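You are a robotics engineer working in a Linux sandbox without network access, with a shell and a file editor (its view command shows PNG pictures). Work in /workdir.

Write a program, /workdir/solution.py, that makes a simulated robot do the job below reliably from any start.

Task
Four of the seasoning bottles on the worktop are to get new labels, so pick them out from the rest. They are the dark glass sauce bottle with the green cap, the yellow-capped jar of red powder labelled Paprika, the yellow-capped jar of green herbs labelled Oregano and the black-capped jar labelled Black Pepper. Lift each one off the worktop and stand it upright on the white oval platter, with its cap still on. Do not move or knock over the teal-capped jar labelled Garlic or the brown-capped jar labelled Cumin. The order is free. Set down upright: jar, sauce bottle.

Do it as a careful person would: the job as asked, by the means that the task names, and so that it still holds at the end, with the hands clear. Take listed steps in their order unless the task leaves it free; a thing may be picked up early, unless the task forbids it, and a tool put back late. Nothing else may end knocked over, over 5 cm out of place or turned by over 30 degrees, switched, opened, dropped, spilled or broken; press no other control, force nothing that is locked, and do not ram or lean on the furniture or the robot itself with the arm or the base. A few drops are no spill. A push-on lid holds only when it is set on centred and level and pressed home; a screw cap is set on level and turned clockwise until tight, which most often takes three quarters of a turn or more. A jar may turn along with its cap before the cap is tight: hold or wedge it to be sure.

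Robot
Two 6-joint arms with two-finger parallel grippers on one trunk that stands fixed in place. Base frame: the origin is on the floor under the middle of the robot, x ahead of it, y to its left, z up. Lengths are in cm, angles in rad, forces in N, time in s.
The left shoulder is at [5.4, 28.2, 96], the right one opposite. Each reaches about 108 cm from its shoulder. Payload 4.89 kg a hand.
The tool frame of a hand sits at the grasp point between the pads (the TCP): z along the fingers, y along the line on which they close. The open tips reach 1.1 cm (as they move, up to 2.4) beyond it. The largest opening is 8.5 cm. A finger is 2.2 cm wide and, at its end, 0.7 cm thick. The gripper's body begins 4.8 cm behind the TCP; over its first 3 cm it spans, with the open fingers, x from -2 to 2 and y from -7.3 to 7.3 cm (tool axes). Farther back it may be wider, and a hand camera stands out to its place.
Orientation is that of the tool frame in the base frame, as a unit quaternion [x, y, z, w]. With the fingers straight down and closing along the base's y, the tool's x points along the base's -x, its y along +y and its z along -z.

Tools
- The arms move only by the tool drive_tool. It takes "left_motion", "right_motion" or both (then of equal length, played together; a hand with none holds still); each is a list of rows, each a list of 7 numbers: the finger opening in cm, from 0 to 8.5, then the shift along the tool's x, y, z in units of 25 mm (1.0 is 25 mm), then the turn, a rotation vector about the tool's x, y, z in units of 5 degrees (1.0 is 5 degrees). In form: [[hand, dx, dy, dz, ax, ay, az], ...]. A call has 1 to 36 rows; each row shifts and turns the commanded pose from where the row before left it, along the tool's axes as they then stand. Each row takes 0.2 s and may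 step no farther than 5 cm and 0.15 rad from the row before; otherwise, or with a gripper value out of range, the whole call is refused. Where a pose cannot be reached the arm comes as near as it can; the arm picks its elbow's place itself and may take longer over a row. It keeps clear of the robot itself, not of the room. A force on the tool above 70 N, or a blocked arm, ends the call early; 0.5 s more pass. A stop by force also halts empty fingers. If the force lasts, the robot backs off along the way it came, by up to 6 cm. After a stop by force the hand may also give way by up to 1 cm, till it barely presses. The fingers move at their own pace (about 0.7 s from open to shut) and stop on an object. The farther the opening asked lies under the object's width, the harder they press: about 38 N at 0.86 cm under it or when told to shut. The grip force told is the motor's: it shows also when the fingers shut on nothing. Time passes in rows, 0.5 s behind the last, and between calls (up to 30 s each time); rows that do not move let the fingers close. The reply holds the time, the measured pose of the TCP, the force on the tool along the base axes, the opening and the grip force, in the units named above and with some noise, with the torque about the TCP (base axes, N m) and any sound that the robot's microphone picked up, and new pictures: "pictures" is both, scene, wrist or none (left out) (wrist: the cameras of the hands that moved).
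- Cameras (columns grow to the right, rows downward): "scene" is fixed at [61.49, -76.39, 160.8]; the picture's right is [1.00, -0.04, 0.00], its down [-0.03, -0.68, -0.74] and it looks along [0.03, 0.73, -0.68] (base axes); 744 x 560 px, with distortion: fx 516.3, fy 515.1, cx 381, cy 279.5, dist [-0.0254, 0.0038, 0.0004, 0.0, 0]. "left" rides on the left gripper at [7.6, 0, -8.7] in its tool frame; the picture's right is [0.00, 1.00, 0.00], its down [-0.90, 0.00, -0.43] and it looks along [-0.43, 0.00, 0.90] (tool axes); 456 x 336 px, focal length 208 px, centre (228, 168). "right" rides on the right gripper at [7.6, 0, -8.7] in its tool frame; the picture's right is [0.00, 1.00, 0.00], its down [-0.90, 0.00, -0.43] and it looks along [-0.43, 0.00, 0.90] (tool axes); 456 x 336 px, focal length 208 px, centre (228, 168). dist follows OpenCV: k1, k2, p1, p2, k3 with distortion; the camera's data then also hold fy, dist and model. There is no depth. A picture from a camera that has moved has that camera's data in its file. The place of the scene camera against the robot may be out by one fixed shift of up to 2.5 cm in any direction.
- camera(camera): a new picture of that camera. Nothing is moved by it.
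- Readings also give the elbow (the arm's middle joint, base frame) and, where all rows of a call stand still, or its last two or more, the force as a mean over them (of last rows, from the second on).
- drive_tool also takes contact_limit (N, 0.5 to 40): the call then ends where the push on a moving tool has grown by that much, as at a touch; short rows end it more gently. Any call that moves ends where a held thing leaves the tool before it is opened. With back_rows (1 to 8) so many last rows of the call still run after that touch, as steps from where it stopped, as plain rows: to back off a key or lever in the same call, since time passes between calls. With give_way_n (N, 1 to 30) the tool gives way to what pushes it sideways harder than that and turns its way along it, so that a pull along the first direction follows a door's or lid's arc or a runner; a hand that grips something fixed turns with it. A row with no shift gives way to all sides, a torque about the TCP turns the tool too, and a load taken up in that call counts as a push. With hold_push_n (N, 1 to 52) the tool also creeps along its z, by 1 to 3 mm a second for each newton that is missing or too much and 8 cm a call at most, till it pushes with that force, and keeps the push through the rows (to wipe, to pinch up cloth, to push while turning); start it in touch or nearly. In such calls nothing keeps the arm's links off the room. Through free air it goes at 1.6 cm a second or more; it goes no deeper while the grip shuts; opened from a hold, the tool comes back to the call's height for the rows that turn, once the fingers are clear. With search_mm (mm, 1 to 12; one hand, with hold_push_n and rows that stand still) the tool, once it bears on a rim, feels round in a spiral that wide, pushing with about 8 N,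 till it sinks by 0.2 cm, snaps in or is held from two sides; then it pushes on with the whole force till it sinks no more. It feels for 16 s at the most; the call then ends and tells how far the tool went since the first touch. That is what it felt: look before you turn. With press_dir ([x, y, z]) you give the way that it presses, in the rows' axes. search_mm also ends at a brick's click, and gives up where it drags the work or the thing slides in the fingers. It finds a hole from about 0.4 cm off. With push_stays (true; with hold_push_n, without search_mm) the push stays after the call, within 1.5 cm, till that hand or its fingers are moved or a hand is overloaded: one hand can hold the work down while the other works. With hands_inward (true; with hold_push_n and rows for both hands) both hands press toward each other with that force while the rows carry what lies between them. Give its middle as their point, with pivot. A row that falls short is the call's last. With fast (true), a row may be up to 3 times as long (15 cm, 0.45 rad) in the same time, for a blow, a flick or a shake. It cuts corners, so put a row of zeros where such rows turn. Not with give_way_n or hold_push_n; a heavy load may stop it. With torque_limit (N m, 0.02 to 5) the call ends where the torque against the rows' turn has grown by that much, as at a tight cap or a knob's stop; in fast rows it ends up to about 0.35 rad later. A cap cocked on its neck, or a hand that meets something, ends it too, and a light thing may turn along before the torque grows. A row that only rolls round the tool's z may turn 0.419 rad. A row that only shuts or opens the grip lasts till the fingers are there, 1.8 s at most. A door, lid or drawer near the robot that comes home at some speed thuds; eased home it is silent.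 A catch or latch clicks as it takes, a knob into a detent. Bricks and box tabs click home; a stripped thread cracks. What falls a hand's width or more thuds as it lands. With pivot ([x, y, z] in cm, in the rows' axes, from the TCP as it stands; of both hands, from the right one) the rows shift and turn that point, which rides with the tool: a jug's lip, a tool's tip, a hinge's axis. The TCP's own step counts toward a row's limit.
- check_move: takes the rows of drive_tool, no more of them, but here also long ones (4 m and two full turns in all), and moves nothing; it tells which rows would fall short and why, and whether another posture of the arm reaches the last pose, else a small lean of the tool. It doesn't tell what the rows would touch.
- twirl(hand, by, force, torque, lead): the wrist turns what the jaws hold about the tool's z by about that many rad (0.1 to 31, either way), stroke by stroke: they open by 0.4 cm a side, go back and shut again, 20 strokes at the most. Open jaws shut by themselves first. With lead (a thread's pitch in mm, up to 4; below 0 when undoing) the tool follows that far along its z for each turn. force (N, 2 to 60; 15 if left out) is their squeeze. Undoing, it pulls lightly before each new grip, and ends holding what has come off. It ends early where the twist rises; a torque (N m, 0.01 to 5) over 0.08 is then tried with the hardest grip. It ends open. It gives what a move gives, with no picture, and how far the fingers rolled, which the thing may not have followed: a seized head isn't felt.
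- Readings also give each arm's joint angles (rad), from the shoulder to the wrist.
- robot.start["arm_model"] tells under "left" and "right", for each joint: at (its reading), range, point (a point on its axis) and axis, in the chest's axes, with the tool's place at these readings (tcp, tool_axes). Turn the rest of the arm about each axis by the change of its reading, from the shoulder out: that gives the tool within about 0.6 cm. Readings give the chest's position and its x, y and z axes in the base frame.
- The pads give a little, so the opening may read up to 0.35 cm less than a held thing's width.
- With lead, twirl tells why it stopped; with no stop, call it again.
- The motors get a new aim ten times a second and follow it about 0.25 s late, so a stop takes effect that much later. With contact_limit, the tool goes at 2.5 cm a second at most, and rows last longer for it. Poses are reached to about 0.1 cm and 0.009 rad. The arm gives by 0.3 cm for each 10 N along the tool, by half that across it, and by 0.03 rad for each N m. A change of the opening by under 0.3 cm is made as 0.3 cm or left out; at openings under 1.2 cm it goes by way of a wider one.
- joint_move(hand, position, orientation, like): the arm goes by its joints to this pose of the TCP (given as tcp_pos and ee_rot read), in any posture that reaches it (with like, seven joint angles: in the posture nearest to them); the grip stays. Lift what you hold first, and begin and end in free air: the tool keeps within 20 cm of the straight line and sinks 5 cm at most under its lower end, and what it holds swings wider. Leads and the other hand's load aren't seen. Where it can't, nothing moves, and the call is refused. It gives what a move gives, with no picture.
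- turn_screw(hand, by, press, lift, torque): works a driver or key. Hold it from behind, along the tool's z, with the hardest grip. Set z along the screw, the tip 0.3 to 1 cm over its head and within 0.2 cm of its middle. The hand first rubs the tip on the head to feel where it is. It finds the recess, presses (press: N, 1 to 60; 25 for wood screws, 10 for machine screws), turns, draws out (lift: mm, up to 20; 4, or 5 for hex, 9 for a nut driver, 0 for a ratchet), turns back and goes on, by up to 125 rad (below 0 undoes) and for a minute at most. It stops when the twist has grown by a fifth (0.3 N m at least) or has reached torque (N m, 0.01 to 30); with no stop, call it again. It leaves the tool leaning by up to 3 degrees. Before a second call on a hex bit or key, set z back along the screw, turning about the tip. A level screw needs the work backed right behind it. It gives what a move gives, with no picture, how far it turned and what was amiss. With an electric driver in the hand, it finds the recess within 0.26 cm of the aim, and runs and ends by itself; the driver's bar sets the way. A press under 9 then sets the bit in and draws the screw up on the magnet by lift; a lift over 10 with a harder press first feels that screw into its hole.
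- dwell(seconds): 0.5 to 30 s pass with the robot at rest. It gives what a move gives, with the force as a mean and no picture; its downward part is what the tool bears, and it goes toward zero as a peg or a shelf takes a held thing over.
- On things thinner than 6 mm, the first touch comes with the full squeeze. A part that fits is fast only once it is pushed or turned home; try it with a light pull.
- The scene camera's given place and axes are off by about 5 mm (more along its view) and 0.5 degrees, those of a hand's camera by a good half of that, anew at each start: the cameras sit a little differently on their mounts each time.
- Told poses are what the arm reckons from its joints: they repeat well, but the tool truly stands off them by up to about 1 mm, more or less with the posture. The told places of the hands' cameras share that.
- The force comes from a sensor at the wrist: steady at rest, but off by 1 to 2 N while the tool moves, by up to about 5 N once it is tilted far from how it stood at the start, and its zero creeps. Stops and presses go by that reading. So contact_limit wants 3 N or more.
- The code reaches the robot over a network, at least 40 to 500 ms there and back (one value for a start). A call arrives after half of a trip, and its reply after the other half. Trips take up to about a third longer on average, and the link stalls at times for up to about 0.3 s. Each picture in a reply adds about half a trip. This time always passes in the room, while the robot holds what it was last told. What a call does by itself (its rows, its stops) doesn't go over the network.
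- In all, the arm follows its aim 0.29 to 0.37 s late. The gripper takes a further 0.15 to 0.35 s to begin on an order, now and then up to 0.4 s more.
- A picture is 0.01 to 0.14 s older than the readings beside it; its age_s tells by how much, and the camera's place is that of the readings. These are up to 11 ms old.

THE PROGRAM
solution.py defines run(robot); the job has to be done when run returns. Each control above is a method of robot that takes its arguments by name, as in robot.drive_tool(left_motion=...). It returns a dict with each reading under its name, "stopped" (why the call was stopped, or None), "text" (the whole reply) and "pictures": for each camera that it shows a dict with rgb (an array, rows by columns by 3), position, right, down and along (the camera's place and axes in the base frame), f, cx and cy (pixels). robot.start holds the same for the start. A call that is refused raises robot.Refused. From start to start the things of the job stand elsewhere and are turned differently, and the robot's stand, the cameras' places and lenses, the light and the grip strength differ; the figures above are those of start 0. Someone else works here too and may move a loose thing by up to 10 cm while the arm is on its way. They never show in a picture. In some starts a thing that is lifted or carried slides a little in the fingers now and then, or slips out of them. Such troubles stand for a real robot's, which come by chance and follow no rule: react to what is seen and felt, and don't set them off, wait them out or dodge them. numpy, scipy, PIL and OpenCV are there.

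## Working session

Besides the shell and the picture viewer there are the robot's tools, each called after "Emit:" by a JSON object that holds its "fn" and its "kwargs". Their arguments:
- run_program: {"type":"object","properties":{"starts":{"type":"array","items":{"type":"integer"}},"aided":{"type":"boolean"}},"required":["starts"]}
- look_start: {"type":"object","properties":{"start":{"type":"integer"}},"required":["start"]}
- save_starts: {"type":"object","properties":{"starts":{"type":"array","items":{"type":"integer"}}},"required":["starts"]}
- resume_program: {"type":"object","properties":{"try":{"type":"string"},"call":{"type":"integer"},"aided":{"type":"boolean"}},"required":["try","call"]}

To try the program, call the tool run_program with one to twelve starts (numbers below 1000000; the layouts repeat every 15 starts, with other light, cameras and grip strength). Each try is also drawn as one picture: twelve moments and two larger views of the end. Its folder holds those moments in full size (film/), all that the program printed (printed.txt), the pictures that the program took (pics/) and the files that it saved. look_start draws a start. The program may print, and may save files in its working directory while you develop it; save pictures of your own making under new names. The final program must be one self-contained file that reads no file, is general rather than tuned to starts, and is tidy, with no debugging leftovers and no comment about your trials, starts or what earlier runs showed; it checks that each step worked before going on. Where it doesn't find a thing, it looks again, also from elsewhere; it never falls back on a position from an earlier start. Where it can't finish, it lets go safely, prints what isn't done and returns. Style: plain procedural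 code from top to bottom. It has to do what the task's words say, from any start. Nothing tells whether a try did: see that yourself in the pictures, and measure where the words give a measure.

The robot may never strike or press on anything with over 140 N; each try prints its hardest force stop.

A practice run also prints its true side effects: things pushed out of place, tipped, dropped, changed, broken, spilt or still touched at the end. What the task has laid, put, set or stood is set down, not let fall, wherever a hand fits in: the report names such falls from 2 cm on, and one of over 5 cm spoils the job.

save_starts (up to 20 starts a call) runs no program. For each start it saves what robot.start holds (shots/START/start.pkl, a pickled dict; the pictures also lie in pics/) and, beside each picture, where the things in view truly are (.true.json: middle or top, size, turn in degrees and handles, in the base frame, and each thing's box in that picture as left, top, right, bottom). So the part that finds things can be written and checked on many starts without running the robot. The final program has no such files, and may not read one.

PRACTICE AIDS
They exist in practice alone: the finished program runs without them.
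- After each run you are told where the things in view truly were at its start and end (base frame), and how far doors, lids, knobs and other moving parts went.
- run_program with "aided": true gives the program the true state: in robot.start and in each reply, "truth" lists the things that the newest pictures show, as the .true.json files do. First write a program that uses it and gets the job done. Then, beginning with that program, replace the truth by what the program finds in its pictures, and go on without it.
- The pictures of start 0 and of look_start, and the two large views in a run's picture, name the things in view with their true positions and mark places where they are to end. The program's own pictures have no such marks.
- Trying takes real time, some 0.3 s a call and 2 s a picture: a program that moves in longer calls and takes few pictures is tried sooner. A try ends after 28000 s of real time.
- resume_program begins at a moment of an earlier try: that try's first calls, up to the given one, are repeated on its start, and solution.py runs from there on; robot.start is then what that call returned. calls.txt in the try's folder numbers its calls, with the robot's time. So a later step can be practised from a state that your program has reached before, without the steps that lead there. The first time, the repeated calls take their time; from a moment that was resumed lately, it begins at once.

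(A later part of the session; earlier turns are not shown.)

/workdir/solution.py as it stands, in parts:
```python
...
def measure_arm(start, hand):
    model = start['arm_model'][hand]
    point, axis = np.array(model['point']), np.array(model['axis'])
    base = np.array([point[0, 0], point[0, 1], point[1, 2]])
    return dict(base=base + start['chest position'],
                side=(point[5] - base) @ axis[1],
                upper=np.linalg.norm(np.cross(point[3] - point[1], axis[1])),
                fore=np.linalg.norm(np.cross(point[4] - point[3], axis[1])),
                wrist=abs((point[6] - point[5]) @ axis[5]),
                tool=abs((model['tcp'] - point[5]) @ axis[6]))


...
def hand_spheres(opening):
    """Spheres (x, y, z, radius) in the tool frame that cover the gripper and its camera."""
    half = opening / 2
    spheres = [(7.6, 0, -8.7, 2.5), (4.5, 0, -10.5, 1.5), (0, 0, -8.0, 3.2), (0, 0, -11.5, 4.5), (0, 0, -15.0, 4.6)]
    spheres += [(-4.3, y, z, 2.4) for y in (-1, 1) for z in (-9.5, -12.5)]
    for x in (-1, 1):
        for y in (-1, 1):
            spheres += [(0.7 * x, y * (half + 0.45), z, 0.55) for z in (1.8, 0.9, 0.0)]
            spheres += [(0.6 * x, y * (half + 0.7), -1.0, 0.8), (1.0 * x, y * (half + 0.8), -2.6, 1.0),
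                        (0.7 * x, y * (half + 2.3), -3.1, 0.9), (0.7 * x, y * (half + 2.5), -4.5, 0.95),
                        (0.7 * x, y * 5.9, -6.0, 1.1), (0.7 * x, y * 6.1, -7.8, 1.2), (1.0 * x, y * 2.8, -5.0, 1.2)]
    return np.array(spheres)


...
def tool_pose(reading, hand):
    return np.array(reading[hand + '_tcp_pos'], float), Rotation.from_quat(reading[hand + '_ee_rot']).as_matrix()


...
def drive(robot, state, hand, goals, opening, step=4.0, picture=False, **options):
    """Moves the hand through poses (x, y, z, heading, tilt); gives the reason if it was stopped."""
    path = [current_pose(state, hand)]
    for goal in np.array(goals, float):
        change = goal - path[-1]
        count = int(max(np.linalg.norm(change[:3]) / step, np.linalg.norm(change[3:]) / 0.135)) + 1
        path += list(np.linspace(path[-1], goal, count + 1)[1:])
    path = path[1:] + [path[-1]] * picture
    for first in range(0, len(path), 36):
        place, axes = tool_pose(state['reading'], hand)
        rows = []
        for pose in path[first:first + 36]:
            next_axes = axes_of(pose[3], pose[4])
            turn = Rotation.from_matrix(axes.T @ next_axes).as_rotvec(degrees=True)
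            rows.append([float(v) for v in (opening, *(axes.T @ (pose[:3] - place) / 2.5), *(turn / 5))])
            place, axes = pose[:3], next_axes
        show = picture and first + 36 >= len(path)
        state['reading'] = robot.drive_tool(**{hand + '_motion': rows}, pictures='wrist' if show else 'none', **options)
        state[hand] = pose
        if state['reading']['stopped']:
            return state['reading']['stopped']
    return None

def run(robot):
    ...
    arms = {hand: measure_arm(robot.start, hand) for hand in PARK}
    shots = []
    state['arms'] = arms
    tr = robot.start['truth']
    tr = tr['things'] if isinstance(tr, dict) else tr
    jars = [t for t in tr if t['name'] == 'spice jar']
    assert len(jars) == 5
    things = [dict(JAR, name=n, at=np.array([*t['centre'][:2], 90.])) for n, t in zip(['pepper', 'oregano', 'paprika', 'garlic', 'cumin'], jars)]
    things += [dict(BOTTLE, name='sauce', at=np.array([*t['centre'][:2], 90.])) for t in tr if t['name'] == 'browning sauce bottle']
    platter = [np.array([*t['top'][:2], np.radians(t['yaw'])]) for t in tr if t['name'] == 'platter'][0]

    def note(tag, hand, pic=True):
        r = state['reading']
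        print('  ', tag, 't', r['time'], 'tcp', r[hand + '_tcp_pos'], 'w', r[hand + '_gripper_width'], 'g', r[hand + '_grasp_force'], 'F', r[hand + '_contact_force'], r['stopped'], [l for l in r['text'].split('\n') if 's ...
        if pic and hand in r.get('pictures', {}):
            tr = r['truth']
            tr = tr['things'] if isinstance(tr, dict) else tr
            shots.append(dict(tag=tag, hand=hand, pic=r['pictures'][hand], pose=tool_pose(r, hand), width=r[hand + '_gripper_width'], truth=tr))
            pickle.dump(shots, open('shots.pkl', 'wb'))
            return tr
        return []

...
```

View /workdir/v/m.png

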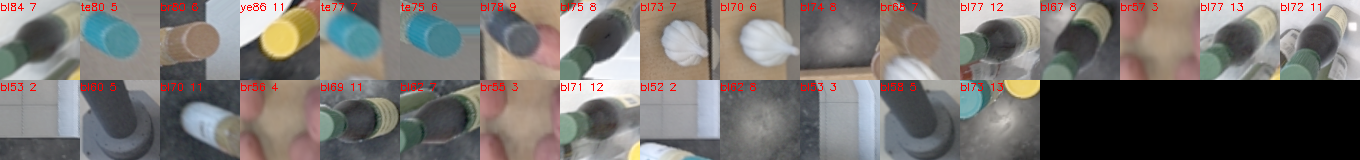

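```bash
cd /workdir; cat > core.py <<'EOF'
"""Stands the sauce bottle and the paprika, oregano and pepper jars on the platter.

Lengths are in cm and angles in rad, in the base frame. A pose of a hand is (x, y, z, heading, tilt): the fingers
close on a level line across the heading and lean by the tilt towards it, with the camera on the side behind.
"""
import cv2
import numpy as np
from scipy.optimize import least_squares
from scipy.spatial.transform import Rotation

WORKTOP = 90.0
RIM_AXES, WELL_AXES = np.array([18.0, 12.3]), np.array([9.55, 6.6])
RIM_HEIGHT, WELL_HEIGHT = 2.8, 0.6
SLOTS = [(-6.4, 0.0), (0.0, -3.6), (0.0, 3.6), (6.4, 0.0)]

JAR = dict(height=10.3, radius=2.15, cap=1.95, depth=2.9, deepest=3.9)
BOTTLE = dict(height=12.9, radius=2.35, cap=1.4, depth=4.3, deepest=4.3)
KINDS = [dict(BOTTLE, name='sauce bottle', colour='green', wanted=True),
         dict(JAR, name='first yellow-capped jar', colour='yellow', wanted=True),
         dict(JAR, name='second yellow-capped jar', colour='yellow', wanted=True),
         dict(JAR, name='garlic jar', colour='teal', wanted=False),
         dict(JAR, name='cumin jar', colour='brown', wanted=False),
         dict(JAR, name='pepper jar', colour='black', wanted=True)]

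PARK = dict(left=(44, 40, 122, 0, 0), right=(44, -42, 122, 0, 0))
LOOKOUTS = dict(left=[(64, 36, 124, 0, 0.1), (74, 36, 120, 1.1, 0.1), (76, 14, 119, -1.1, 0.15), (66, 8, 123, 0, 0.15)],
                right=[(67, -32, 124, 0, 0.1), (66, -6, 123, 0, 0.15), (76, -8, 118, 1.2, 0.2)])
HEADINGS = np.radians(np.arange(-240, 241, 7.5))
TILTS = np.radians([0, 10, 20, 30, -10, -20, -30, -37, -45])
UP = np.array([0, 0, 1.0, 0, 0])
OPEN, SHUT, SLACK = 8.5, 0.0, 2.2
CELL = 0.15


# The arms and the room that they take up

def axes_of(heading, tilt):
    ch, sh, ct, st = np.broadcast_arrays(np.cos(heading), np.sin(heading), np.cos(tilt), np.sin(tilt))
    x = np.stack([-ch * ct, -sh * ct, -st], -1)
    y = np.stack([-sh, ch, 0 * ch], -1)
    return np.stack([x, y, np.cross(x, y)], -1)


def measure_arm(start, hand):
    model = start['arm_model'][hand]
    point, axis = np.array(model['point']), np.array(model['axis'])
    base = np.array([point[0, 0], point[0, 1], point[1, 2]])
    return dict(base=base + start['chest position'],
                side=(point[5] - base) @ axis[1],
                upper=np.linalg.norm(np.cross(point[3] - point[1], axis[1])),
                fore=np.linalg.norm(np.cross(point[4] - point[3], axis[1])),
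                wrist=abs((point[6] - point[5]) @ axis[5]),
                tool=abs((model['tcp'] - point[5]) @ axis[6]),
                heading=0.0, camera_error=np.zeros(6))


def posture(arm, poses):
    """The reach to spare at each pose (below 0 where it can't be taken), and points along the arm's links."""
    axes = axes_of(poses[..., 3], poses[..., 4])
    along = axes[..., 2]
    head = poses[..., :3] - arm['tool'] * along
    out = head - arm['base']
    bearing = np.arctan2(out[..., 1], out[..., 0]) - np.arcsin(arm['side'] / np.hypot(out[..., 0], out[..., 1]).clip(15))
    hinge = np.stack([-np.sin(bearing), np.cos(bearing), 0 * bearing], -1)
    neck = np.cross(along, hinge)
    bend = np.linalg.norm(neck, axis=-1)
    neck = neck / bend[..., None]
    knuckle = head - arm['wrist'] * neck
    wrist = knuckle - arm['side'] * hinge
    span = np.linalg.norm(wrist - arm['base'], axis=-1)
    line = (wrist - arm['base']) / span[..., None]
    ahead = (span ** 2 + arm['upper'] ** 2 - arm['fore'] ** 2) / (2 * span)
    rise = np.sqrt(np.maximum(arm['upper'] ** 2 - ahead ** 2, 0))
    elbow = arm['base'] + ahead[..., None] * line + rise[..., None] * np.cross(line, hinge)
    roll = np.arctan2(-(neck * axes[..., 1]).sum(-1), -(neck * axes[..., 0]).sum(-1))
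    in_range = (np.abs(roll) < 2.95) & (np.abs(poses[..., 3] - bearing) < 3.05) & (bend > 0.6)
    links = [head + 6 * along, head, (head + knuckle) / 2, knuckle, (knuckle + wrist) / 2, wrist - 0.2 * arm['side'] * hinge]
    links += [wrist + share * (elbow - wrist) for share in (0, 0.15, 0.3, 0.45, 0.6)]
    return np.where(in_range, arm['upper'] + arm['fore'] - span, -1), np.stack(links, -2)


def hand_spheres(opening):
    """Spheres (x, y, z, radius) in the tool frame that cover the gripper and its camera."""
    half = opening / 2
    spheres = [(7.6, 0, -8.7, 2.5), (4.5, 0, -10.5, 1.5), (0, 0, -8.0, 3.2), (0, 0, -11.5, 4.5), (0, 0, -15.0, 4.6)]
    spheres += [(-4.3, y, z, 2.4) for y in (-1, 1) for z in (-9.5, -12.5)]
    finger = [(0.7, half + 0.45, 1.8, 0.55), (0.7, half + 0.45, 0.9, 0.55), (0.7, half + 0.45, 0.0, 0.55),
              (0.6, half + 0.7, -1.0, 0.8), (1.0, half + 0.8, -2.6, 1.0), (0.7, half + 2.3, -3.1, 0.9),
              (0.7, half + 2.5, -4.5, 0.95), (0.7, 5.9, -6.0, 1.1), (0.7, 6.1, -7.8, 1.2), (1.0, 2.8, -5.0, 1.2)]
    spheres += [(i * x, j * y, z, radius) for x, y, z, radius in finger for i in (-1, 1) for j in (-1, 1)]
    return np.array(spheres)


def clearance(arm, poses, opening, posts):
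    """The least gap, at each pose, between the arm and the worktop or upright posts (x, y, top, radius)."""
    spheres = hand_spheres(opening)
    links = posture(arm, poses)[1]
    centres = poses[..., None, :3] + spheres[:, :3] @ np.swapaxes(axes_of(poses[..., 3], poses[..., 4]), -1, -2)
    centres = np.concatenate([centres, links], -2)
    radii = np.concatenate([spheres[:, 3], np.full(links.shape[-2], 6.5)])
    gap = (centres[..., 2] - radii).min(-1) - WORKTOP
    for x, y, top, radius in posts:
        aside = np.maximum(np.hypot(centres[..., 0] - x, centres[..., 1] - y) - radius, 0)
        gap = np.minimum(gap, (np.hypot(aside, np.maximum(centres[..., 2] - top, 0)) - radii).min(-1))
    return gap


# Moving

def tool_frame(state, hand):
    reading = state['reading']
    return np.array(reading[hand + '_tcp_pos'], float), Rotation.from_quat(reading[hand + '_ee_rot']).as_matrix()


def current_pose(state, hand):
    place, axes = tool_frame(state, hand)
    heading = np.arctan2(-axes[0, 1], axes[1, 1])
    heading += 2 * np.pi * np.round((state['arms'][hand]['heading'] - heading) / (2 * np.pi))
    return np.array([*place, heading, np.arctan2(-axes[2, 0], -axes[2, 2])])


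def drive(robot, state, hand, goals, opening, step=4.0, picture=False, **options):
    """Moves a hand straight through the poses; gives the reason if it was stopped."""
    path = [current_pose(state, hand)]
    for goal in np.array(goals, float):
        change = goal - path[-1]
        count = int(max(np.linalg.norm(change[:3]) / step, np.linalg.norm(change[3:]) / 0.135)) + 1
        path += list(np.linspace(path[-1], goal, count + 1)[1:])
    path = path[1:] + [path[-1]] * picture
    for first in range(0, len(path), 36):
        place, axes = tool_frame(state, hand)
        rows, start_heading = [], current_pose(state, hand)[3]
        for pose in path[first:first + 36]:
            next_axes = axes_of(pose[3], pose[4])
            turn = Rotation.from_matrix(axes.T @ next_axes).as_rotvec(degrees=True)
            rows.append([float(v) for v in (opening, *(axes.T @ (pose[:3] - place) / 2.5), *(turn / 5))])
            place, axes = pose[:3], next_axes
        pictures = 'wrist' if picture and first + 36 >= len(path) else 'none'
        state['reading'] = robot.drive_tool(**{hand + '_motion': rows}, pictures=pictures, **options)
        state['arms'][hand]['heading'] = (start_heading + pose[3]) / 2
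        state['arms'][hand]['heading'] = current_pose(state, hand)[3]
        if state['reading']['stopped']:
            return state['reading']['stopped']
    return None


def set_fingers(robot, state, hand, opening):
    state['reading'] = robot.drive_tool(**{hand + '_motion': [[opening, 0, 0, 0, 0, 0, 0]]}, pictures='none')
    return state['reading'][hand + '_gripper_width']


def travel(robot, state, hand, goal, opening, picture=False):
    """Moves an empty hand through free air, bowing the way towards the shoulder as far as the reach needs."""
    other = 'left' if hand == 'right' else 'right'
    if np.abs(current_pose(state, other) - PARK[other]).max() > 1 and not np.array_equal(goal, PARK[hand]):
        travel(robot, state, other, PARK[other], OPEN)
    arm = state['arms'][hand]
    way = np.linspace(current_pose(state, hand), goal, 13)
    inward = np.zeros_like(way)
    inward[:, :2] = arm['base'][:2] - way[:, :2]
    inward *= (np.abs(np.sin(np.linspace(0, np.pi, 13))) ** 0.7 / np.linalg.norm(inward, axis=1))[:, None]
    pull = next((pull for pull in range(0, 40, 2) if posture(arm, way + pull * inward)[0][1:-1].min() > 0.8), 0)
    return drive(robot, state, hand, (way + pull * inward)[1:] if pull else [goal], opening, picture=picture)


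# Pictures

def project(view, points):
    offset = np.asarray(points, float) - view['position']
    depth = np.maximum(offset @ view['along'], 0.5)
    return np.stack([view['cx'] - 0.5 + view['f'] * (offset @ view['right']) / depth,
                     view['cy'] - 0.5 + view['f'] * (offset @ view['down']) / depth], -1)


def corrected(view, error):
    """The view with its camera shifted and turned on its mount by error (tool axes)."""
    turn = Rotation.from_rotvec(view['tool'] @ error[3:]).as_matrix()
    told = view['told']
    return dict(view, position=told['position'] + view['tool'] @ error[:3],
                **{axis: turn @ told[axis] for axis in ('right', 'down', 'along')})


def take_view(robot, state, hand):
    """The newest picture of a hand's camera, with a mask of what its fingers leave free."""
    picture = (state['reading'].get('pictures') or {}).get(hand) or robot.camera(camera=hand)['pictures'][hand]
    place, axes = tool_frame(state, hand)
    opening = state['reading'][hand + '_gripper_width']
    half, tip = opening / 2, 2.5 - 1.3 * (max(opening, 0) / OPEN) ** 2.5
    free = np.zeros(picture['rgb'].shape[:2], np.uint8)
    free[2:int(project(picture, place + axes @ [-2.2, 0, -4.6])[1]), 2:-2] = 1
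    pad = [(1.2, half - 0.1, tip), (1.2, half + 1.0, tip), (1.2, half + 1.6, tip - 4), (1.2, half - 0.1, tip - 4)]
    linkage = [(2.0, half - 0.1, tip - 3.8), (1.8, half + 3.3, tip - 4.1), (1.8, 7.4, -7.0), (2.0, 0.9, -5.6)]
    for part in (pad, linkage):
        for side in (-1, 1):
            corners = np.array([(x * back, y * side, z) for x, y, z in part for back in (-1, 1)])
            cv2.fillConvexPoly(free, cv2.convexHull(project(picture, place + corners @ axes.T).round().astype(np.int32)), 0)
    return corrected(dict(picture, told=picture, hand=hand, tool=axes, free=free), state['arms'][hand]['camera_error'])


def sample(view, points):
    """The colours at a two-dimensional array of points, and which of them are seen well."""
    spots = project(view, points).astype(np.float32)
    rgb = cv2.remap(view['rgb'], spots, None, cv2.INTER_LINEAR, borderMode=cv2.BORDER_REPLICATE)
    offset = view['position'] - points
    steep = np.hypot(offset[..., 0], offset[..., 1]) < 1.45 * offset[..., 2]
    return rgb.astype(np.float32), (cv2.remap(view['free'], spots, None, cv2.INTER_NEAREST) * steep).astype(np.float32)


def level_grid(xs, ys, height):
    return np.stack(np.broadcast_arrays(xs[:, None], ys[None, :], height), -1)


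def circle(centre, semi_axes, angle=0.0, count=72):
    around = np.linspace(0, 2 * np.pi, count, endpoint=False)
    flat = np.stack([np.cos(around), np.sin(around)], -1) * semi_axes
    return centre + Rotation.from_euler('z', angle).apply(np.c_[flat, np.zeros(count)])


# Finding the platter

def find_platter(views):
    """The platter's (x, y, angle) from its white oval, or None."""
    xs, ys = np.arange(40, 116, 0.5), np.arange(-80, 50, 0.5)
    white, count = 0, 0
    for view in views:
        rgb, free = sample(view, level_grid(xs, ys, WORKTOP + RIM_HEIGHT))
        white, count = white + free * np.clip((rgb.min(-1) - 110) / 70, -1, 1), count + free
    white = white / np.maximum(count, 1)
    x, y = np.mgrid[-24:24.5:0.5, -24:24.5:0.5]
    best, platter = -np.inf, None
    for angle in np.radians(np.arange(0, 180, 7.5)):
        long, short = x * np.cos(angle) + y * np.sin(angle), y * np.cos(angle) - x * np.sin(angle)
        inside = np.hypot(long / RIM_AXES[0], short / RIM_AXES[1]) < 1
        around = np.hypot(long / (RIM_AXES[0] + 4), short / (RIM_AXES[1] + 4)) < 1
        match = cv2.filter2D(white, -1, np.float32(2.5 * inside - 1.5 * around), borderType=cv2.BORDER_CONSTANT)
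        if match.max() > best:
            i, j = np.unravel_index(match.argmax(), match.shape)
            best, platter = match.max(), np.array([xs[i], ys[j], angle])
    for reach in (3.0, 1.2):
        edges = np.concatenate([rim_edges(view, platter, reach) for view in views])
        if len(edges) < 20:
            return None
        platter = least_squares(lambda guess: rim_distance(guess, edges), platter, loss='cauchy', f_scale=0.25).x
    return platter if (np.abs(rim_distance(platter, edges)) < 0.5).sum() >= max(20, 0.6 * len(edges)) else None


def rim_edges(view, platter, reach):
    """Points near the platter's rim where the picture steps from white to darker."""
    centre = np.array([*platter[:2], WORKTOP + RIM_HEIGHT])
    points = np.stack([circle(centre, RIM_AXES + grow, platter[2]) for grow in np.arange(-reach, reach, 0.08)], 1)
    rgb, free = sample(view, points)
    level = rgb.min(-1)
    drop = np.where(level[:, :-6] > 130, level[:, :-6] - level[:, 6:], 0)
    sure = (free.min(1) > 0) & (drop.max(1) > 35)
    return points[np.arange(len(points)), drop.argmax(1) + 3][sure]


def platter_coordinates(platter, points):
    cos, sin = np.cos(platter[2]), np.sin(platter[2])
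    return (np.asarray(points)[..., :2] - platter[:2]) @ np.array([[cos, -sin], [sin, cos]])


def rim_distance(platter, points):
    local = platter_coordinates(platter, points)
    size = np.linalg.norm(local / RIM_AXES, axis=-1)
    return (size - 1) * size / np.linalg.norm(local / RIM_AXES ** 2, axis=-1).clip(1e-9)


def on_platter(platter, points):
    return np.linalg.norm(platter_coordinates(platter, points) / RIM_AXES, axis=-1) < 1


def floor_height(platter, points):
    return WORKTOP + WELL_HEIGHT * on_platter(platter, points)


# Finding the bottles

def edge_field(rgb):
    """Edge directions as doubled-angle vectors, whose length saturates at one."""
    gx, gy = np.gradient(cv2.GaussianBlur(np.log(rgb + 25), (0, 0), 0.7), axis=(0, 1))
    xx, yy, xy = [cv2.GaussianBlur(part.mean(-1), (0, 0), 0.9) for part in (gx * gx, gy * gy, gx * gy)]
    total = xx + yy + 0.012 ** 2
    return (xx - yy) / total, 2 * xy / total


def ring_score(rgb, free, radius):
    """How well the edges around each cell follow a circle."""
    size = int(radius / CELL) + 4
    x, y = np.mgrid[-size:size + 1, -size:size + 1] * CELL
    ring = np.exp(-0.5 * ((np.hypot(x, y) - radius) / 0.1) ** 2)
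    ring /= ring.sum()
    waves = np.cos(2 * np.arctan2(y, x)), np.sin(2 * np.arctan2(y, x))
    score = sum(cv2.filter2D(part * free, -1, ring * wave) for part, wave in zip(edge_field(rgb), waves))
    return score * (cv2.filter2D(free, -1, ring, borderType=cv2.BORDER_CONSTANT) > 0.9)


def cap_colour(rgb):
    hue, saturation, value = cv2.cvtColor(np.float32([[rgb]]) / 255, cv2.COLOR_RGB2HSV)[0, 0]
    if 100 < hue < 170 and saturation > 0.12:
        return 'green'
    if saturation < 0.17 or (200 < hue < 250 and saturation < 0.35):
        return 'black' if value < 0.8 else None
    if 38 < hue < 64 and saturation > 0.4:
        return 'yellow'
    if 12 < hue < 36 and saturation < 0.62:
        return 'brown'
    if 172 < hue < 200 and saturation > 0.28:
        return 'teal'
    return None


def find_caps(view):
    """Plain discs of a cap's size and colour on the level of the cap tops."""
    xs, ys = np.arange(48, 110, CELL), view['position'][1] + np.arange(-45, 45, CELL)
    caps = []
    for shape in (JAR, BOTTLE):
        grid = level_grid(xs, ys, WORKTOP + shape['height'])
        rgb, free = sample(view, grid)
        score = ring_score(rgb, free, shape['cap'] - 0.1)
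        for i, j in np.argwhere((score > 0.45) & (score == cv2.dilate(score, np.ones((11, 11))))):
            near = np.s_[max(i - 12, 0):i + 13, max(j - 12, 0):j + 13]
            distance = np.linalg.norm(grid[near] - grid[i, j], axis=-1)
            inside = rgb[near][distance < shape['cap'] - 0.45]
            colour = cap_colour(np.median(inside, axis=0))
            quality = score[i, j] - (1.5 if colour in ('black', 'brown') else 0.5) * np.log(inside + 25).std(0).max()
            if colour and (colour == 'green') == (shape is BOTTLE) and quality > 0.38:
                weight = np.maximum(score[near] - score[i, j] + 0.1, 0) * (distance < 0.7)
                ray = np.average(grid[near].reshape(-1, 3), 0, weight.ravel()) - view['position']
                ray = np.array([ray @ view[axis] for axis in ('right', 'down', 'along')])
                caps.append(dict(colour=colour, height=shape['height'], quality=quality, ray=ray, view=view))
    return caps


def foot_of(cap, platter, view=None):
    """Where the bottle under a sighted cap stands."""
    view = view or cap['view']
    ray = cap['ray'] @ np.array([view['right'], view['down'], view['along']])
    floor = WORKTOP
    for _ in range(2):
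        foot = view['position'] + ray * (floor + cap['height'] - view['position'][2]) / ray[2]
        floor = floor_height(platter, foot)
    return np.array([*foot[:2], floor])


def cap_in_sight(view, foot, kind):
    return sample(view, circle(foot + [0, 0, kind['height']], kind['cap'] + 0.7)[None])[1].min() > 0


def gather_caps(views, platter):
    """The standing bottles whose caps several views agree on."""
    caps = [cap for view in views for cap in find_caps(view)]
    for cap in caps:
        cap['foot'] = foot_of(cap, platter)
    things = []
    for kind in KINDS:
        alike = [cap for cap in caps if cap['colour'] == kind['colour']]
        best = None
        for seed in alike:
            sightings, evidence = [], 0
            for view in views:
                near = [cap for cap in alike if cap['view'] is view and np.linalg.norm(cap['foot'] - seed['foot']) < 1.7]
                if near:
                    sightings.append(max(near, key=lambda cap: cap['quality']))
                    evidence += sightings[-1]['quality'] - 0.35
                elif cap_in_sight(view, seed['foot'], kind):
                    evidence -= 0.25
            foot = np.mean([cap['foot'] for cap in sightings], 0)
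            apart = all(np.linalg.norm(foot - thing['foot']) > 3.7 for thing in things)
            if apart and len(sightings) > 1 and evidence > (best['evidence'] if best else 0.4):
                best = dict(kind, foot=foot, sightings=sightings, evidence=evidence)
        things += [best] if best else []
    return things


def calibrate(state, things, platter):
    """Finds how the hands' cameras sit on their mounts, from how their sightings of each cap disagree."""
    def feet(thing, errors):
        return np.array([foot_of(cap, platter, corrected(cap['view'], errors[cap['view']['hand']])) for cap in thing['sightings']])

    def misfit(values):
        errors = dict(zip(PARK, values.reshape(2, 6)))
        spread = [(found - found.mean(0))[:, :2].ravel() / 0.12 for found in (feet(thing, errors) for thing in things)]
        return np.concatenate(spread + [values / np.tile([0.3, 0.3, 0.35, 0.006, 0.006, 0.006], 2)])

    errors = dict(zip(PARK, least_squares(misfit, np.zeros(12), loss='soft_l1').x.reshape(2, 6)))
    for hand in PARK:
        state['arms'][hand]['camera_error'] = errors[hand]
    for thing in things:
        thing['foot'] = np.median(feet(thing, errors), 0)


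def survey(robot, state, shift):
    """Looks over the whole worktop with both hands' cameras, from lookouts moved by shift."""
    views = []
    for hand, lookouts in LOOKOUTS.items():
        for lookout in lookouts:
            travel(robot, state, hand, np.add(lookout, shift), OPEN, picture=True)
            views.append(take_view(robot, state, hand))
    return read_views(state, views)


def read_views(state, views):
    platter = find_platter(views)
    if platter is None:
        return None
    things = gather_caps(views, platter)
    calibrate(state, things, platter)
    views = [corrected(view, state['arms'][view['hand']]['camera_error']) for view in views]
    platter = find_platter(views)
    return None if platter is None else dict(platter=platter, things=things, views=views)


def sighted_foot(caps, thing, platter):
    feet = [foot_of(cap, platter) for cap in caps if cap['colour'] == thing['colour']]
    return min((foot for foot in feet if np.linalg.norm(foot - thing['foot']) < 1.2),
               key=lambda foot: np.linalg.norm(foot - thing['foot']), default=None)


# Planning

def posts_of(things):
    return [(*thing['foot'][:2], thing['foot'][2] + thing['height'], thing['radius']) for thing in things]


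def grip_poses(thing, foot):
    """The poses, by tilt and heading, in which a hand holds a bottle that stands at foot."""
    poses = np.zeros((len(TILTS), len(HEADINGS), 5))
    poses[..., :3] = foot
    poses[..., 2] += thing['height'] - np.minimum(thing['depth'] / np.cos(TILTS), thing['deepest'])[:, None]
    poses[..., 3] = HEADINGS
    poses[..., 4] = TILTS[:, None]
    return poses


def rate_poses(arm, poses, lift, opening, posts):
    """The worth of each pose by the room around the hand and the reach to spare; -inf where it won't do."""
    spare = np.minimum(posture(arm, poses)[0], posture(arm, poses + lift * UP)[0])
    gap = clearance(arm, poses, opening, posts)
    worth = 2 * np.minimum(gap, 1.2) + np.minimum(gap, 2.5) + 0.3 * np.minimum(spare, 4)
    return np.where((spare > 1.0) & (gap > 0.25), worth, -np.inf)


def plan_move(state, world, thing, goal):
    """The best way for one hand to take a bottle and stand it at goal, or None."""
    posts = posts_of([other for other in world['things'] if other is not thing])
    lift = max([post[2] for post in posts] + [WORKTOP + RIM_HEIGHT]) + 2.0 - WORKTOP
    opening = 2 * thing['radius'] + SLACK
    picks, places = grip_poses(thing, thing['foot']), grip_poses(thing, goal)
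    best = None
    for hand, arm in state['arms'].items():
        worth = (rate_poses(arm, picks, lift, opening, posts) - 0.1 * np.abs(HEADINGS))[:, :, None]
        worth = worth + rate_poses(arm, places, lift, opening - 0.6, posts)[:, None, :]
        worth -= 0.2 * np.abs(HEADINGS[:, None] - HEADINGS) + (np.abs(TILTS) + 2 * np.maximum(TILTS - 0.2, 0))[:, None, None]
        for index in np.argsort(-worth, axis=None)[:60]:
            t, i, j = np.unravel_index(index, worth.shape)
            if worth[t, i, j] <= (best['worth'] if best else -np.inf):
                break
            if posture(arm, np.linspace(picks[t, i], places[t, j], 20) + lift * UP)[0].min() > 0.8:
                best = dict(hand=hand, thing=thing, goal=goal, pick=picks[t, i], place=places[t, j], lift=lift,
                            opening=opening, worth=worth[t, i, j])
    return best


def slot_place(platter, slot):
    long = np.array([np.cos(platter[2]), np.sin(platter[2])]) * (1 if np.sin(platter[2]) >= 0 else -1)
    return np.array([*(platter[:2] + slot[0] * long + slot[1] * np.array([-long[1], long[0]])), WORKTOP + WELL_HEIGHT])


def is_placed(world, thing):
    return np.linalg.norm(platter_coordinates(world['platter'], thing['foot']) / (WELL_AXES - 1.0)) < 1


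def choose_plan(state, world):
    pending = [thing for thing in world['things'] if thing['wanted'] and not is_placed(world, thing)]
    for slot in SLOTS:
        goal = slot_place(world['platter'], slot)
        if all(np.linalg.norm(goal - thing['foot']) > 5.5 for thing in world['things']):
            plans = [plan for plan in (plan_move(state, world, thing, goal) for thing in pending) if plan]
            if plans:
                return max(plans, key=lambda plan: plan['worth'] - 0.15 * plan['pick'][1])
    return None


# The job

def move_bottle(robot, state, world, plan):
    """Carries out a plan; gives what went wrong, or None."""
    hand, thing, opening, above = plan['hand'], plan['thing'], plan['opening'], plan['lift'] * UP
    pick, place = plan['pick'].copy(), plan['place'].copy()
    if travel(robot, state, hand, pick + above, opening, picture=True):
        return 'the hand was stopped on its way'
    foot = sighted_foot(find_caps(take_view(robot, state, hand)), thing, world['platter'])
    if foot is None:
        return 'it is not where it was'
    print('   hover correction', np.round(foot - thing['foot'], 2))
    pick[:2] = foot[:2]
    stopped = drive(robot, state, hand, [pick + above, pick + 2 * UP], opening, step=2.5)
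    stopped = stopped or drive(robot, state, hand, [pick], opening, step=0.5, contact_limit=6)
    width = set_fingers(robot, state, hand, SHUT) if not stopped else 0
    print('   width', width)
    if abs(width - 2 * thing['radius']) > 0.4:
        set_fingers(robot, state, hand, opening)
        drive(robot, state, hand, [pick + above], opening, step=2.5)
        return 'the grip missed'
    stopped = drive(robot, state, hand, [pick + above], SHUT, step=2.0, picture=True)
    stopped = stopped or drive(robot, state, hand, [place + above], SHUT, step=3.0, picture=True)
    if not stopped:
        platter = find_platter([take_view(robot, state, hand)])
        print('   platter', None if platter is None else np.round(platter - world['platter'], 2))
        if platter is not None and np.linalg.norm(platter[:2] - world['platter'][:2]) > 1.5:
            print('PLATTER MOVED')
            place[:2] += platter[:2] - world['platter'][:2]
    stopped = stopped or drive(robot, state, hand, [place + above, place + 2.5 * UP], SHUT, step=2.0)
    if stopped:
        print('LOST', stopped, current_pose(state, hand))
        robot.dwell(seconds=2)
        pose = current_pose(state, hand)
        drive(robot, state, hand, [[*pose[:2], (pick + above)[2], *pose[3:]]], opening, step=2.5)
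        return 'it slipped out of the fingers'
    drive(robot, state, hand, [place - UP], SHUT, step=0.25, contact_limit=4)
    print('   set down', np.round(current_pose(state, hand) - place, 2), state['reading'][hand + '_gripper_width'], state['reading']['stopped'])
    set_fingers(robot, state, hand, opening - 0.6)
    drive(robot, state, hand, [place + above], opening - 0.6, step=2.5, picture=True)
    thing['foot'] = np.array([*place[:2], plan['goal'][2]])
    foot = sighted_foot(find_caps(take_view(robot, state, hand)), thing, world['platter'])
    if foot is None:
        return 'it is not seen standing where it was set down'
    print('   placed off', np.round(foot - thing['foot'], 2))
    thing['foot'] = foot
    return None


def run(robot):
    state = dict(reading=robot.start, arms={hand: measure_arm(robot.start, hand) for hand in PARK})
    for _ in range(4):
        world = survey(robot, state, 0)
        print('survey', np.round(world['platter'], 2), [(t['colour'], *np.round(t['foot'][:2], 1).tolist(), round(float(t['evidence']), 1)) for t in world['things']])
        plan = choose_plan(state, world)
        if not plan:
            break
        while plan:
            print(plan['thing']['colour'], plan['hand'], np.round(plan['pick'][:3], 1), np.degrees(plan['pick'][3:]), np.round(plan['place'][:3], 1), np.degrees(plan['place'][3:]))
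            trouble = move_bottle(robot, state, world, plan)
            if trouble:
                print('TROUBLE', trouble)
                break
            plan = choose_plan(state, world)
    for hand in PARK:
        travel(robot, state, hand, PARK[hand], OPEN)
    print('RESULT', sum(is_placed(world, t) for t in world['things'] if t['wanted']), len(world['things']))
EOF
cat > hook.py <<'EOF'


_run = run


def run(robot):
    import pickle, sys
    out = sys.stdout
    sys.stdout = open('log.txt', 'w', buffering=1)
    record = []

    class Spy:
        start = robot.start
        def __getattr__(self, name):
            if name == 'Refused':
                return robot.Refused
            def call(**kw):
                r = getattr(robot, name)(**kw)
                record.append((name, kw, r))
                if 'heard' in r['text']:
                    print('   HEARD', r['time'], [l for l in r['text'].split('\n') if 'heard' in l])
                return r
            return call
    try:
        _run(Spy())
    finally:
        sys.stdout = out
        pickle.dump((robot.start, record), open('record.pkl', 'wb'))
        print(''.join(l[:160].rstrip() + '\n' for l in open('log.txt') if l.split()[:1] and l.split()[0].isupper()))
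EOF
cat core.py hook.py > solution.py; python3 -c "import solution"
```

```text
(no output)
```

Emit:
{"fn": "run_program", "kwargs": {"starts": [12,13,14]}}

```text
start 12: the program ran to its end; ended at 181 s after 60 calls; force stops 0; side effects: none; picture: runs/005_start12/film.png
truly, at the start (base frame, cm): spice jar middle [75.7, 4.2, 95.0], turned -115.0 degrees; platter top [77.0, -27.0, 90.6], turned -90.0 degrees; spice jar middle [67.2, 1.0, 95.0], turned -31.0 degrees; browning sauce bottle middle [81.0, 13.1, 96.3], turned 179.0 degrees; spice jar middle [65.9, 26.7, 95.0], turned -105.0 degrees; spice jar middle [80.6, 20.5, 95.0], turned 64.0 degrees; spice jar middle [77.7, 30.2, 95.0], turned 123.0 degrees; lid middle [65.9, 26.7, 99.4], turned -105.0 degrees; lid middle [67.2, 1.0, 99.4], turned -31.0 degrees; lid middle [77.7, 30.2, 99.4], turned 123.0 degrees; lid middle [80.6, 20.5, 99.4], turned 64.0 degrees; bottle cap middle [81.0, 13.1, 102.1], turned 179.0 degrees; lid middle [75.7, 4.2, 99.4], turned -115.0 degrees
truly, at the end (base frame, cm): spice jar middle [80.7, -26.8, 95.6], turned -100.0 degrees; platter top [77.0, -27.0, 90.6], turned -90.0 degrees; spice jar middle [77.0, -33.3, 95.6], turned -35.0 degrees; browning sauce bottle middle [73.4, -26.8, 96.9], turned 82.0 degrees; spice jar middle [77.1, -20.6, 95.6], turned 142.0 degrees; spice jar middle [80.6, 20.5, 95.0], turned 64.0 degrees; spice jar middle [77.7, 30.2, 95.0], turned 123.0 degrees; bottle cap middle [73.4, -26.8, 102.8], turned 82.0 degrees; lid middle [77.0, -33.3, 100.1], turned -35.0 degrees; lid middle [77.7, 30.2, 99.4], turned 123.0 degrees; lid middle [77.1, -20.6, 100.1], turned 142.0 degrees
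truly, parts that move: heat dial turns from -60 (shut) to 60 (open) degrees: -60 at the start, -60 to -60 on the way, -60 at the end; dial turns from 0 (shut) to 355 (open) degrees: 0 at the start, 0 to 0 on the way, 0 at the end; top drawer unit drawer slides from 0 (shut) to 475 (open) mm: 0 at the start, 0 to 0 on the way, 0 at the end; timer key slides from 0 (shut) to 2 (open) mm: -0 at the start, -0 to -0 on the way, -0 at the end; clear key slides from 0 (shut) to 2 (open) mm: -0 at the start, -0 to -0 on the way, -0 at the end
RESULT 4 6

start 13: the program ran to its end; ended at 174 s after 61 calls; force stops 0; side effects: none; picture: runs/005_start13/film.png
truly, at the start (base frame, cm): spice jar middle [79.2, 16.1, 95.0], turned 6.0 degrees; platter top [77.0, -17.0, 90.6], turned -90.0 degrees; spice jar middle [70.7, 22.5, 95.0], turned 161.0 degrees; browning sauce bottle middle [79.1, 36.5, 96.3], turned 0.0 degrees; spice jar middle [68.1, 30.4, 95.0], turned 49.0 degrees; spice jar middle [85.3, 29.0, 95.0], turned -13.0 degrees; spice jar middle [76.8, 43.5, 95.0], turned 68.0 degrees; lid middle [68.1, 30.4, 99.4], turned 49.0 degrees; lid middle [70.7, 22.5, 99.4], turned 161.0 degrees; bottle cap middle [79.1, 36.5, 102.1], turned 0.0 degrees; lid middle [76.8, 43.5, 99.4], turned 68.0 degrees; lid middle [79.2, 16.1, 99.4], turned 6.0 degrees; lid middle [85.3, 29.0, 99.4], turned -13.0 degrees; garlic bulb middle [96.0, 43.5, 94.8], turned -90.0 degrees; red potato middle [97.8, 28.2, 93.9], turned -61.0 degrees; red potato middle [96.3, 18.5, 93.9], turned -45.0 degrees
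truly, at the end (base frame, cm): spice jar middle [77.0, -23.6, 95.6], turned 6.0 degrees; platter top [77.0, -17.0, 90.6], turned -90.0 degrees; spice jar middle [80.6, -16.9, 95.6], turned 29.0 degrees; browning sauce bottle middle [77.1, -10.7, 96.9], turned -15.0 degrees; spice jar middle [73.4, -17.0, 95.6], turned 49.0 degrees; spice jar middle [85.3, 29.0, 95.0], turned -13.0 degrees; spice jar middle [76.8, 43.5, 95.0], turned 68.0 degrees; lid middle [76.8, 43.5, 99.4], turned 68.0 degrees; lid middle [77.0, -23.6, 100.1], turned 6.0 degrees; lid middle [73.4, -17.0, 100.1], turned 49.0 degrees
truly, parts that move: heat dial turns from -60 (shut) to 60 (open) degrees: -60 at the start, -60 to -60 on the way, -60 at the end; timer key slides from 0 (shut) to 2 (open) mm: -0 at the start, -0 to -0 on the way, -0 at the end; dial turns from 0 (shut) to 355 (open) degrees: 0 at the start, 0 to 0 on the way, 0 at the end; top drawer unit drawer slides from 0 (shut) to 475 (open) mm: 0 at the start, 0 to 0 on the way, 0 at the end
RESULT 4 6

start 14: the program ran to its end; ended at 161 s after 60 calls; force stops 0; side effects: none; picture: runs/005_start14/film.png
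truly, at the start (base frame, cm): spice jar middle [81.2, -3.1, 95.0], turned -8.0 degrees; platter top [77.0, -27.0, 90.6], turned -90.0 degrees; spice jar middle [76.5, 4.0, 95.0], turned 43.0 degrees; browning sauce bottle middle [65.5, 13.3, 96.3], turned -40.0 degrees; spice jar middle [65.2, 1.9, 95.0], turned -91.0 degrees; spice jar middle [67.5, 34.1, 95.0], turned -113.0 degrees; spice jar middle [71.4, 24.5, 95.0], turned 124.0 degrees; bottle cap middle [65.5, 13.3, 102.1], turned -40.0 degrees; lid middle [65.2, 1.9, 99.4], turned -91.0 degrees; lid middle [71.4, 24.5, 99.4], turned 125.0 degrees; lid middle [76.5, 4.0, 99.4], turned 43.0 degrees; lid middle [67.5, 34.1, 99.4], turned -112.0 degrees; serving platter middle [77.0, -27.0, 91.4], turned -90.0 degrees; lid middle [81.2, -3.1, 99.4], turned -8.0 degrees
truly, at the end (base frame, cm): spice jar middle [77.1, -33.5, 95.6], turned -8.0 degrees; platter top [77.0, -27.0, 90.6], turned -90.0 degrees; spice jar middle [73.4, -27.0, 95.6], turned -11.0 degrees; browning sauce bottle middle [77.1, -20.6, 96.9], turned -123.0 degrees; spice jar middle [80.8, -26.9, 95.6], turned -91.0 degrees; spice jar middle [67.5, 34.1, 95.0], turned -113.0 degrees; spice jar middle [71.4, 24.5, 95.0], turned 124.0 degrees; lid middle [67.5, 34.1, 99.4], turned -112.0 degrees; lid middle [71.4, 24.5, 99.4], turned 125.0 degrees; lid middle [73.4, -27.0, 100.1], turned -11.0 degrees; lid middle [77.1, -33.5, 100.1], turned -8.0 degrees; bottle cap middle [77.1, -20.6, 102.8], turned -123.0 degrees
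truly, parts that move: heat dial turns from -60 (shut) to 60 (open) degrees: -60 at the start, -60 to -60 on the way, -60 at the end; dial turns from 0 (shut) to 355 (open) degrees: 0 at the start, 0 to 0 on the way, 0 at the end; top drawer unit drawer slides from 0 (shut) to 475 (open) mm: 0 at the start, 0 to 0 on the way, 0 at the end; timer key slides from 0 (shut) to 2 (open) mm: -0 at the start, -0 to -0 on the way, -0 at the end
RESULT 4 6
```

```bash
cd /workdir; cut -c1-260 runs/005_start12/log.txt; df -h /workdir | tail -1; du -sh runs/005_start12
```

```text
survey [ 76.96 -26.92   1.56] [('green', 81.0, 13.1, 1.9), ('yellow', 67.0, 1.0, 1.5), ('yellow', 65.8, 26.7, 1.1), ('teal', 80.5, 20.6, 1.5), ('brown', 77.6, 30.2, 1.7), ('black', 75.7, 4.2, 2.5)]
yellow right [67.   1.  97.4] [0. 0.] [ 76.9 -33.3  98. ] [0. 0.]
   hover correction [ 0.19 -0.02  0.  ]
   width 4.28
   platter [-0.27  0.21 -0.03]
   set down [ 0.07 -0.02  0.11 -0.    0.01] 4.28 stopped in row 13 (right hand): the force on the tool changed by as much as was asked; the commanded pose now lies on the row's line, as far along as the tool got
   placed off [0.1  0.01 0.  ]
black right [75.7  4.2 97.4] [-142.5  -10. ] [ 80.6 -27.   98. ] [-127.5  -10. ]
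   hover correction [-0.13 -0.29  0.  ]
   width 4.28
   platter [0.19 0.07 0.03]
   set down [-0.02 -0.02 -0.04  0.   -0.  ] 4.28 stopped in row 14 (right hand): the force on the tool changed by as much as was asked; the commanded pose now lies on the row's line, as far along as the tool got
   placed off [0.15 0.15 0.  ]
green right [81.  13.1 98.6] [67.5 30. ] [ 73.4 -26.9  99.2] [-30.  30.]
   hover correction [0.03 0.12 0.  ]
   width 4.64
   platter [ 0.2  -0.2  -0.06]
   set down [ 0.03  0.07  0.   -0.    0.01] 4.64 stopped in row 14 (right hand): the force on the tool changed by as much as was asked; the commanded pose now lies on the row's line, as far along as the tool got
   placed off [0.08 0.04 0.  ]
yellow right [65.8 26.7 97. ] [202.5 -30. ] [ 77.  -20.5  97.6] [ 90. -30.]
   hover correction [ 0.07 -0.12  0.  ]
   width 4.24
   platter [ 0.11 -0.45 -0.03]
   set down [ 0.04 -0.02  0.03  0.   -0.  ] 4.24 stopped in row 13 (right hand): the force on the tool changed by as much as was asked; the commanded pose now lies on the row's line, as far along as the tool got
   placed off [0.01 0.04 0.  ]
survey [ 77.   -26.82   1.56] [('green', 73.3, -26.6, 0.6), ('yellow', 77.0, -20.4, 1.4), ('yellow', 77.1, -33.2, 0.9), ('teal', 80.4, 20.6, 1.5), ('brown', 77.6, 30.2, 1.8), ('black', 80.7, -26.6, 0.7)]
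RESULT 4 6
/dev/vda        252G  1.8G   80G   3% /
28M	runs/005_start12
```

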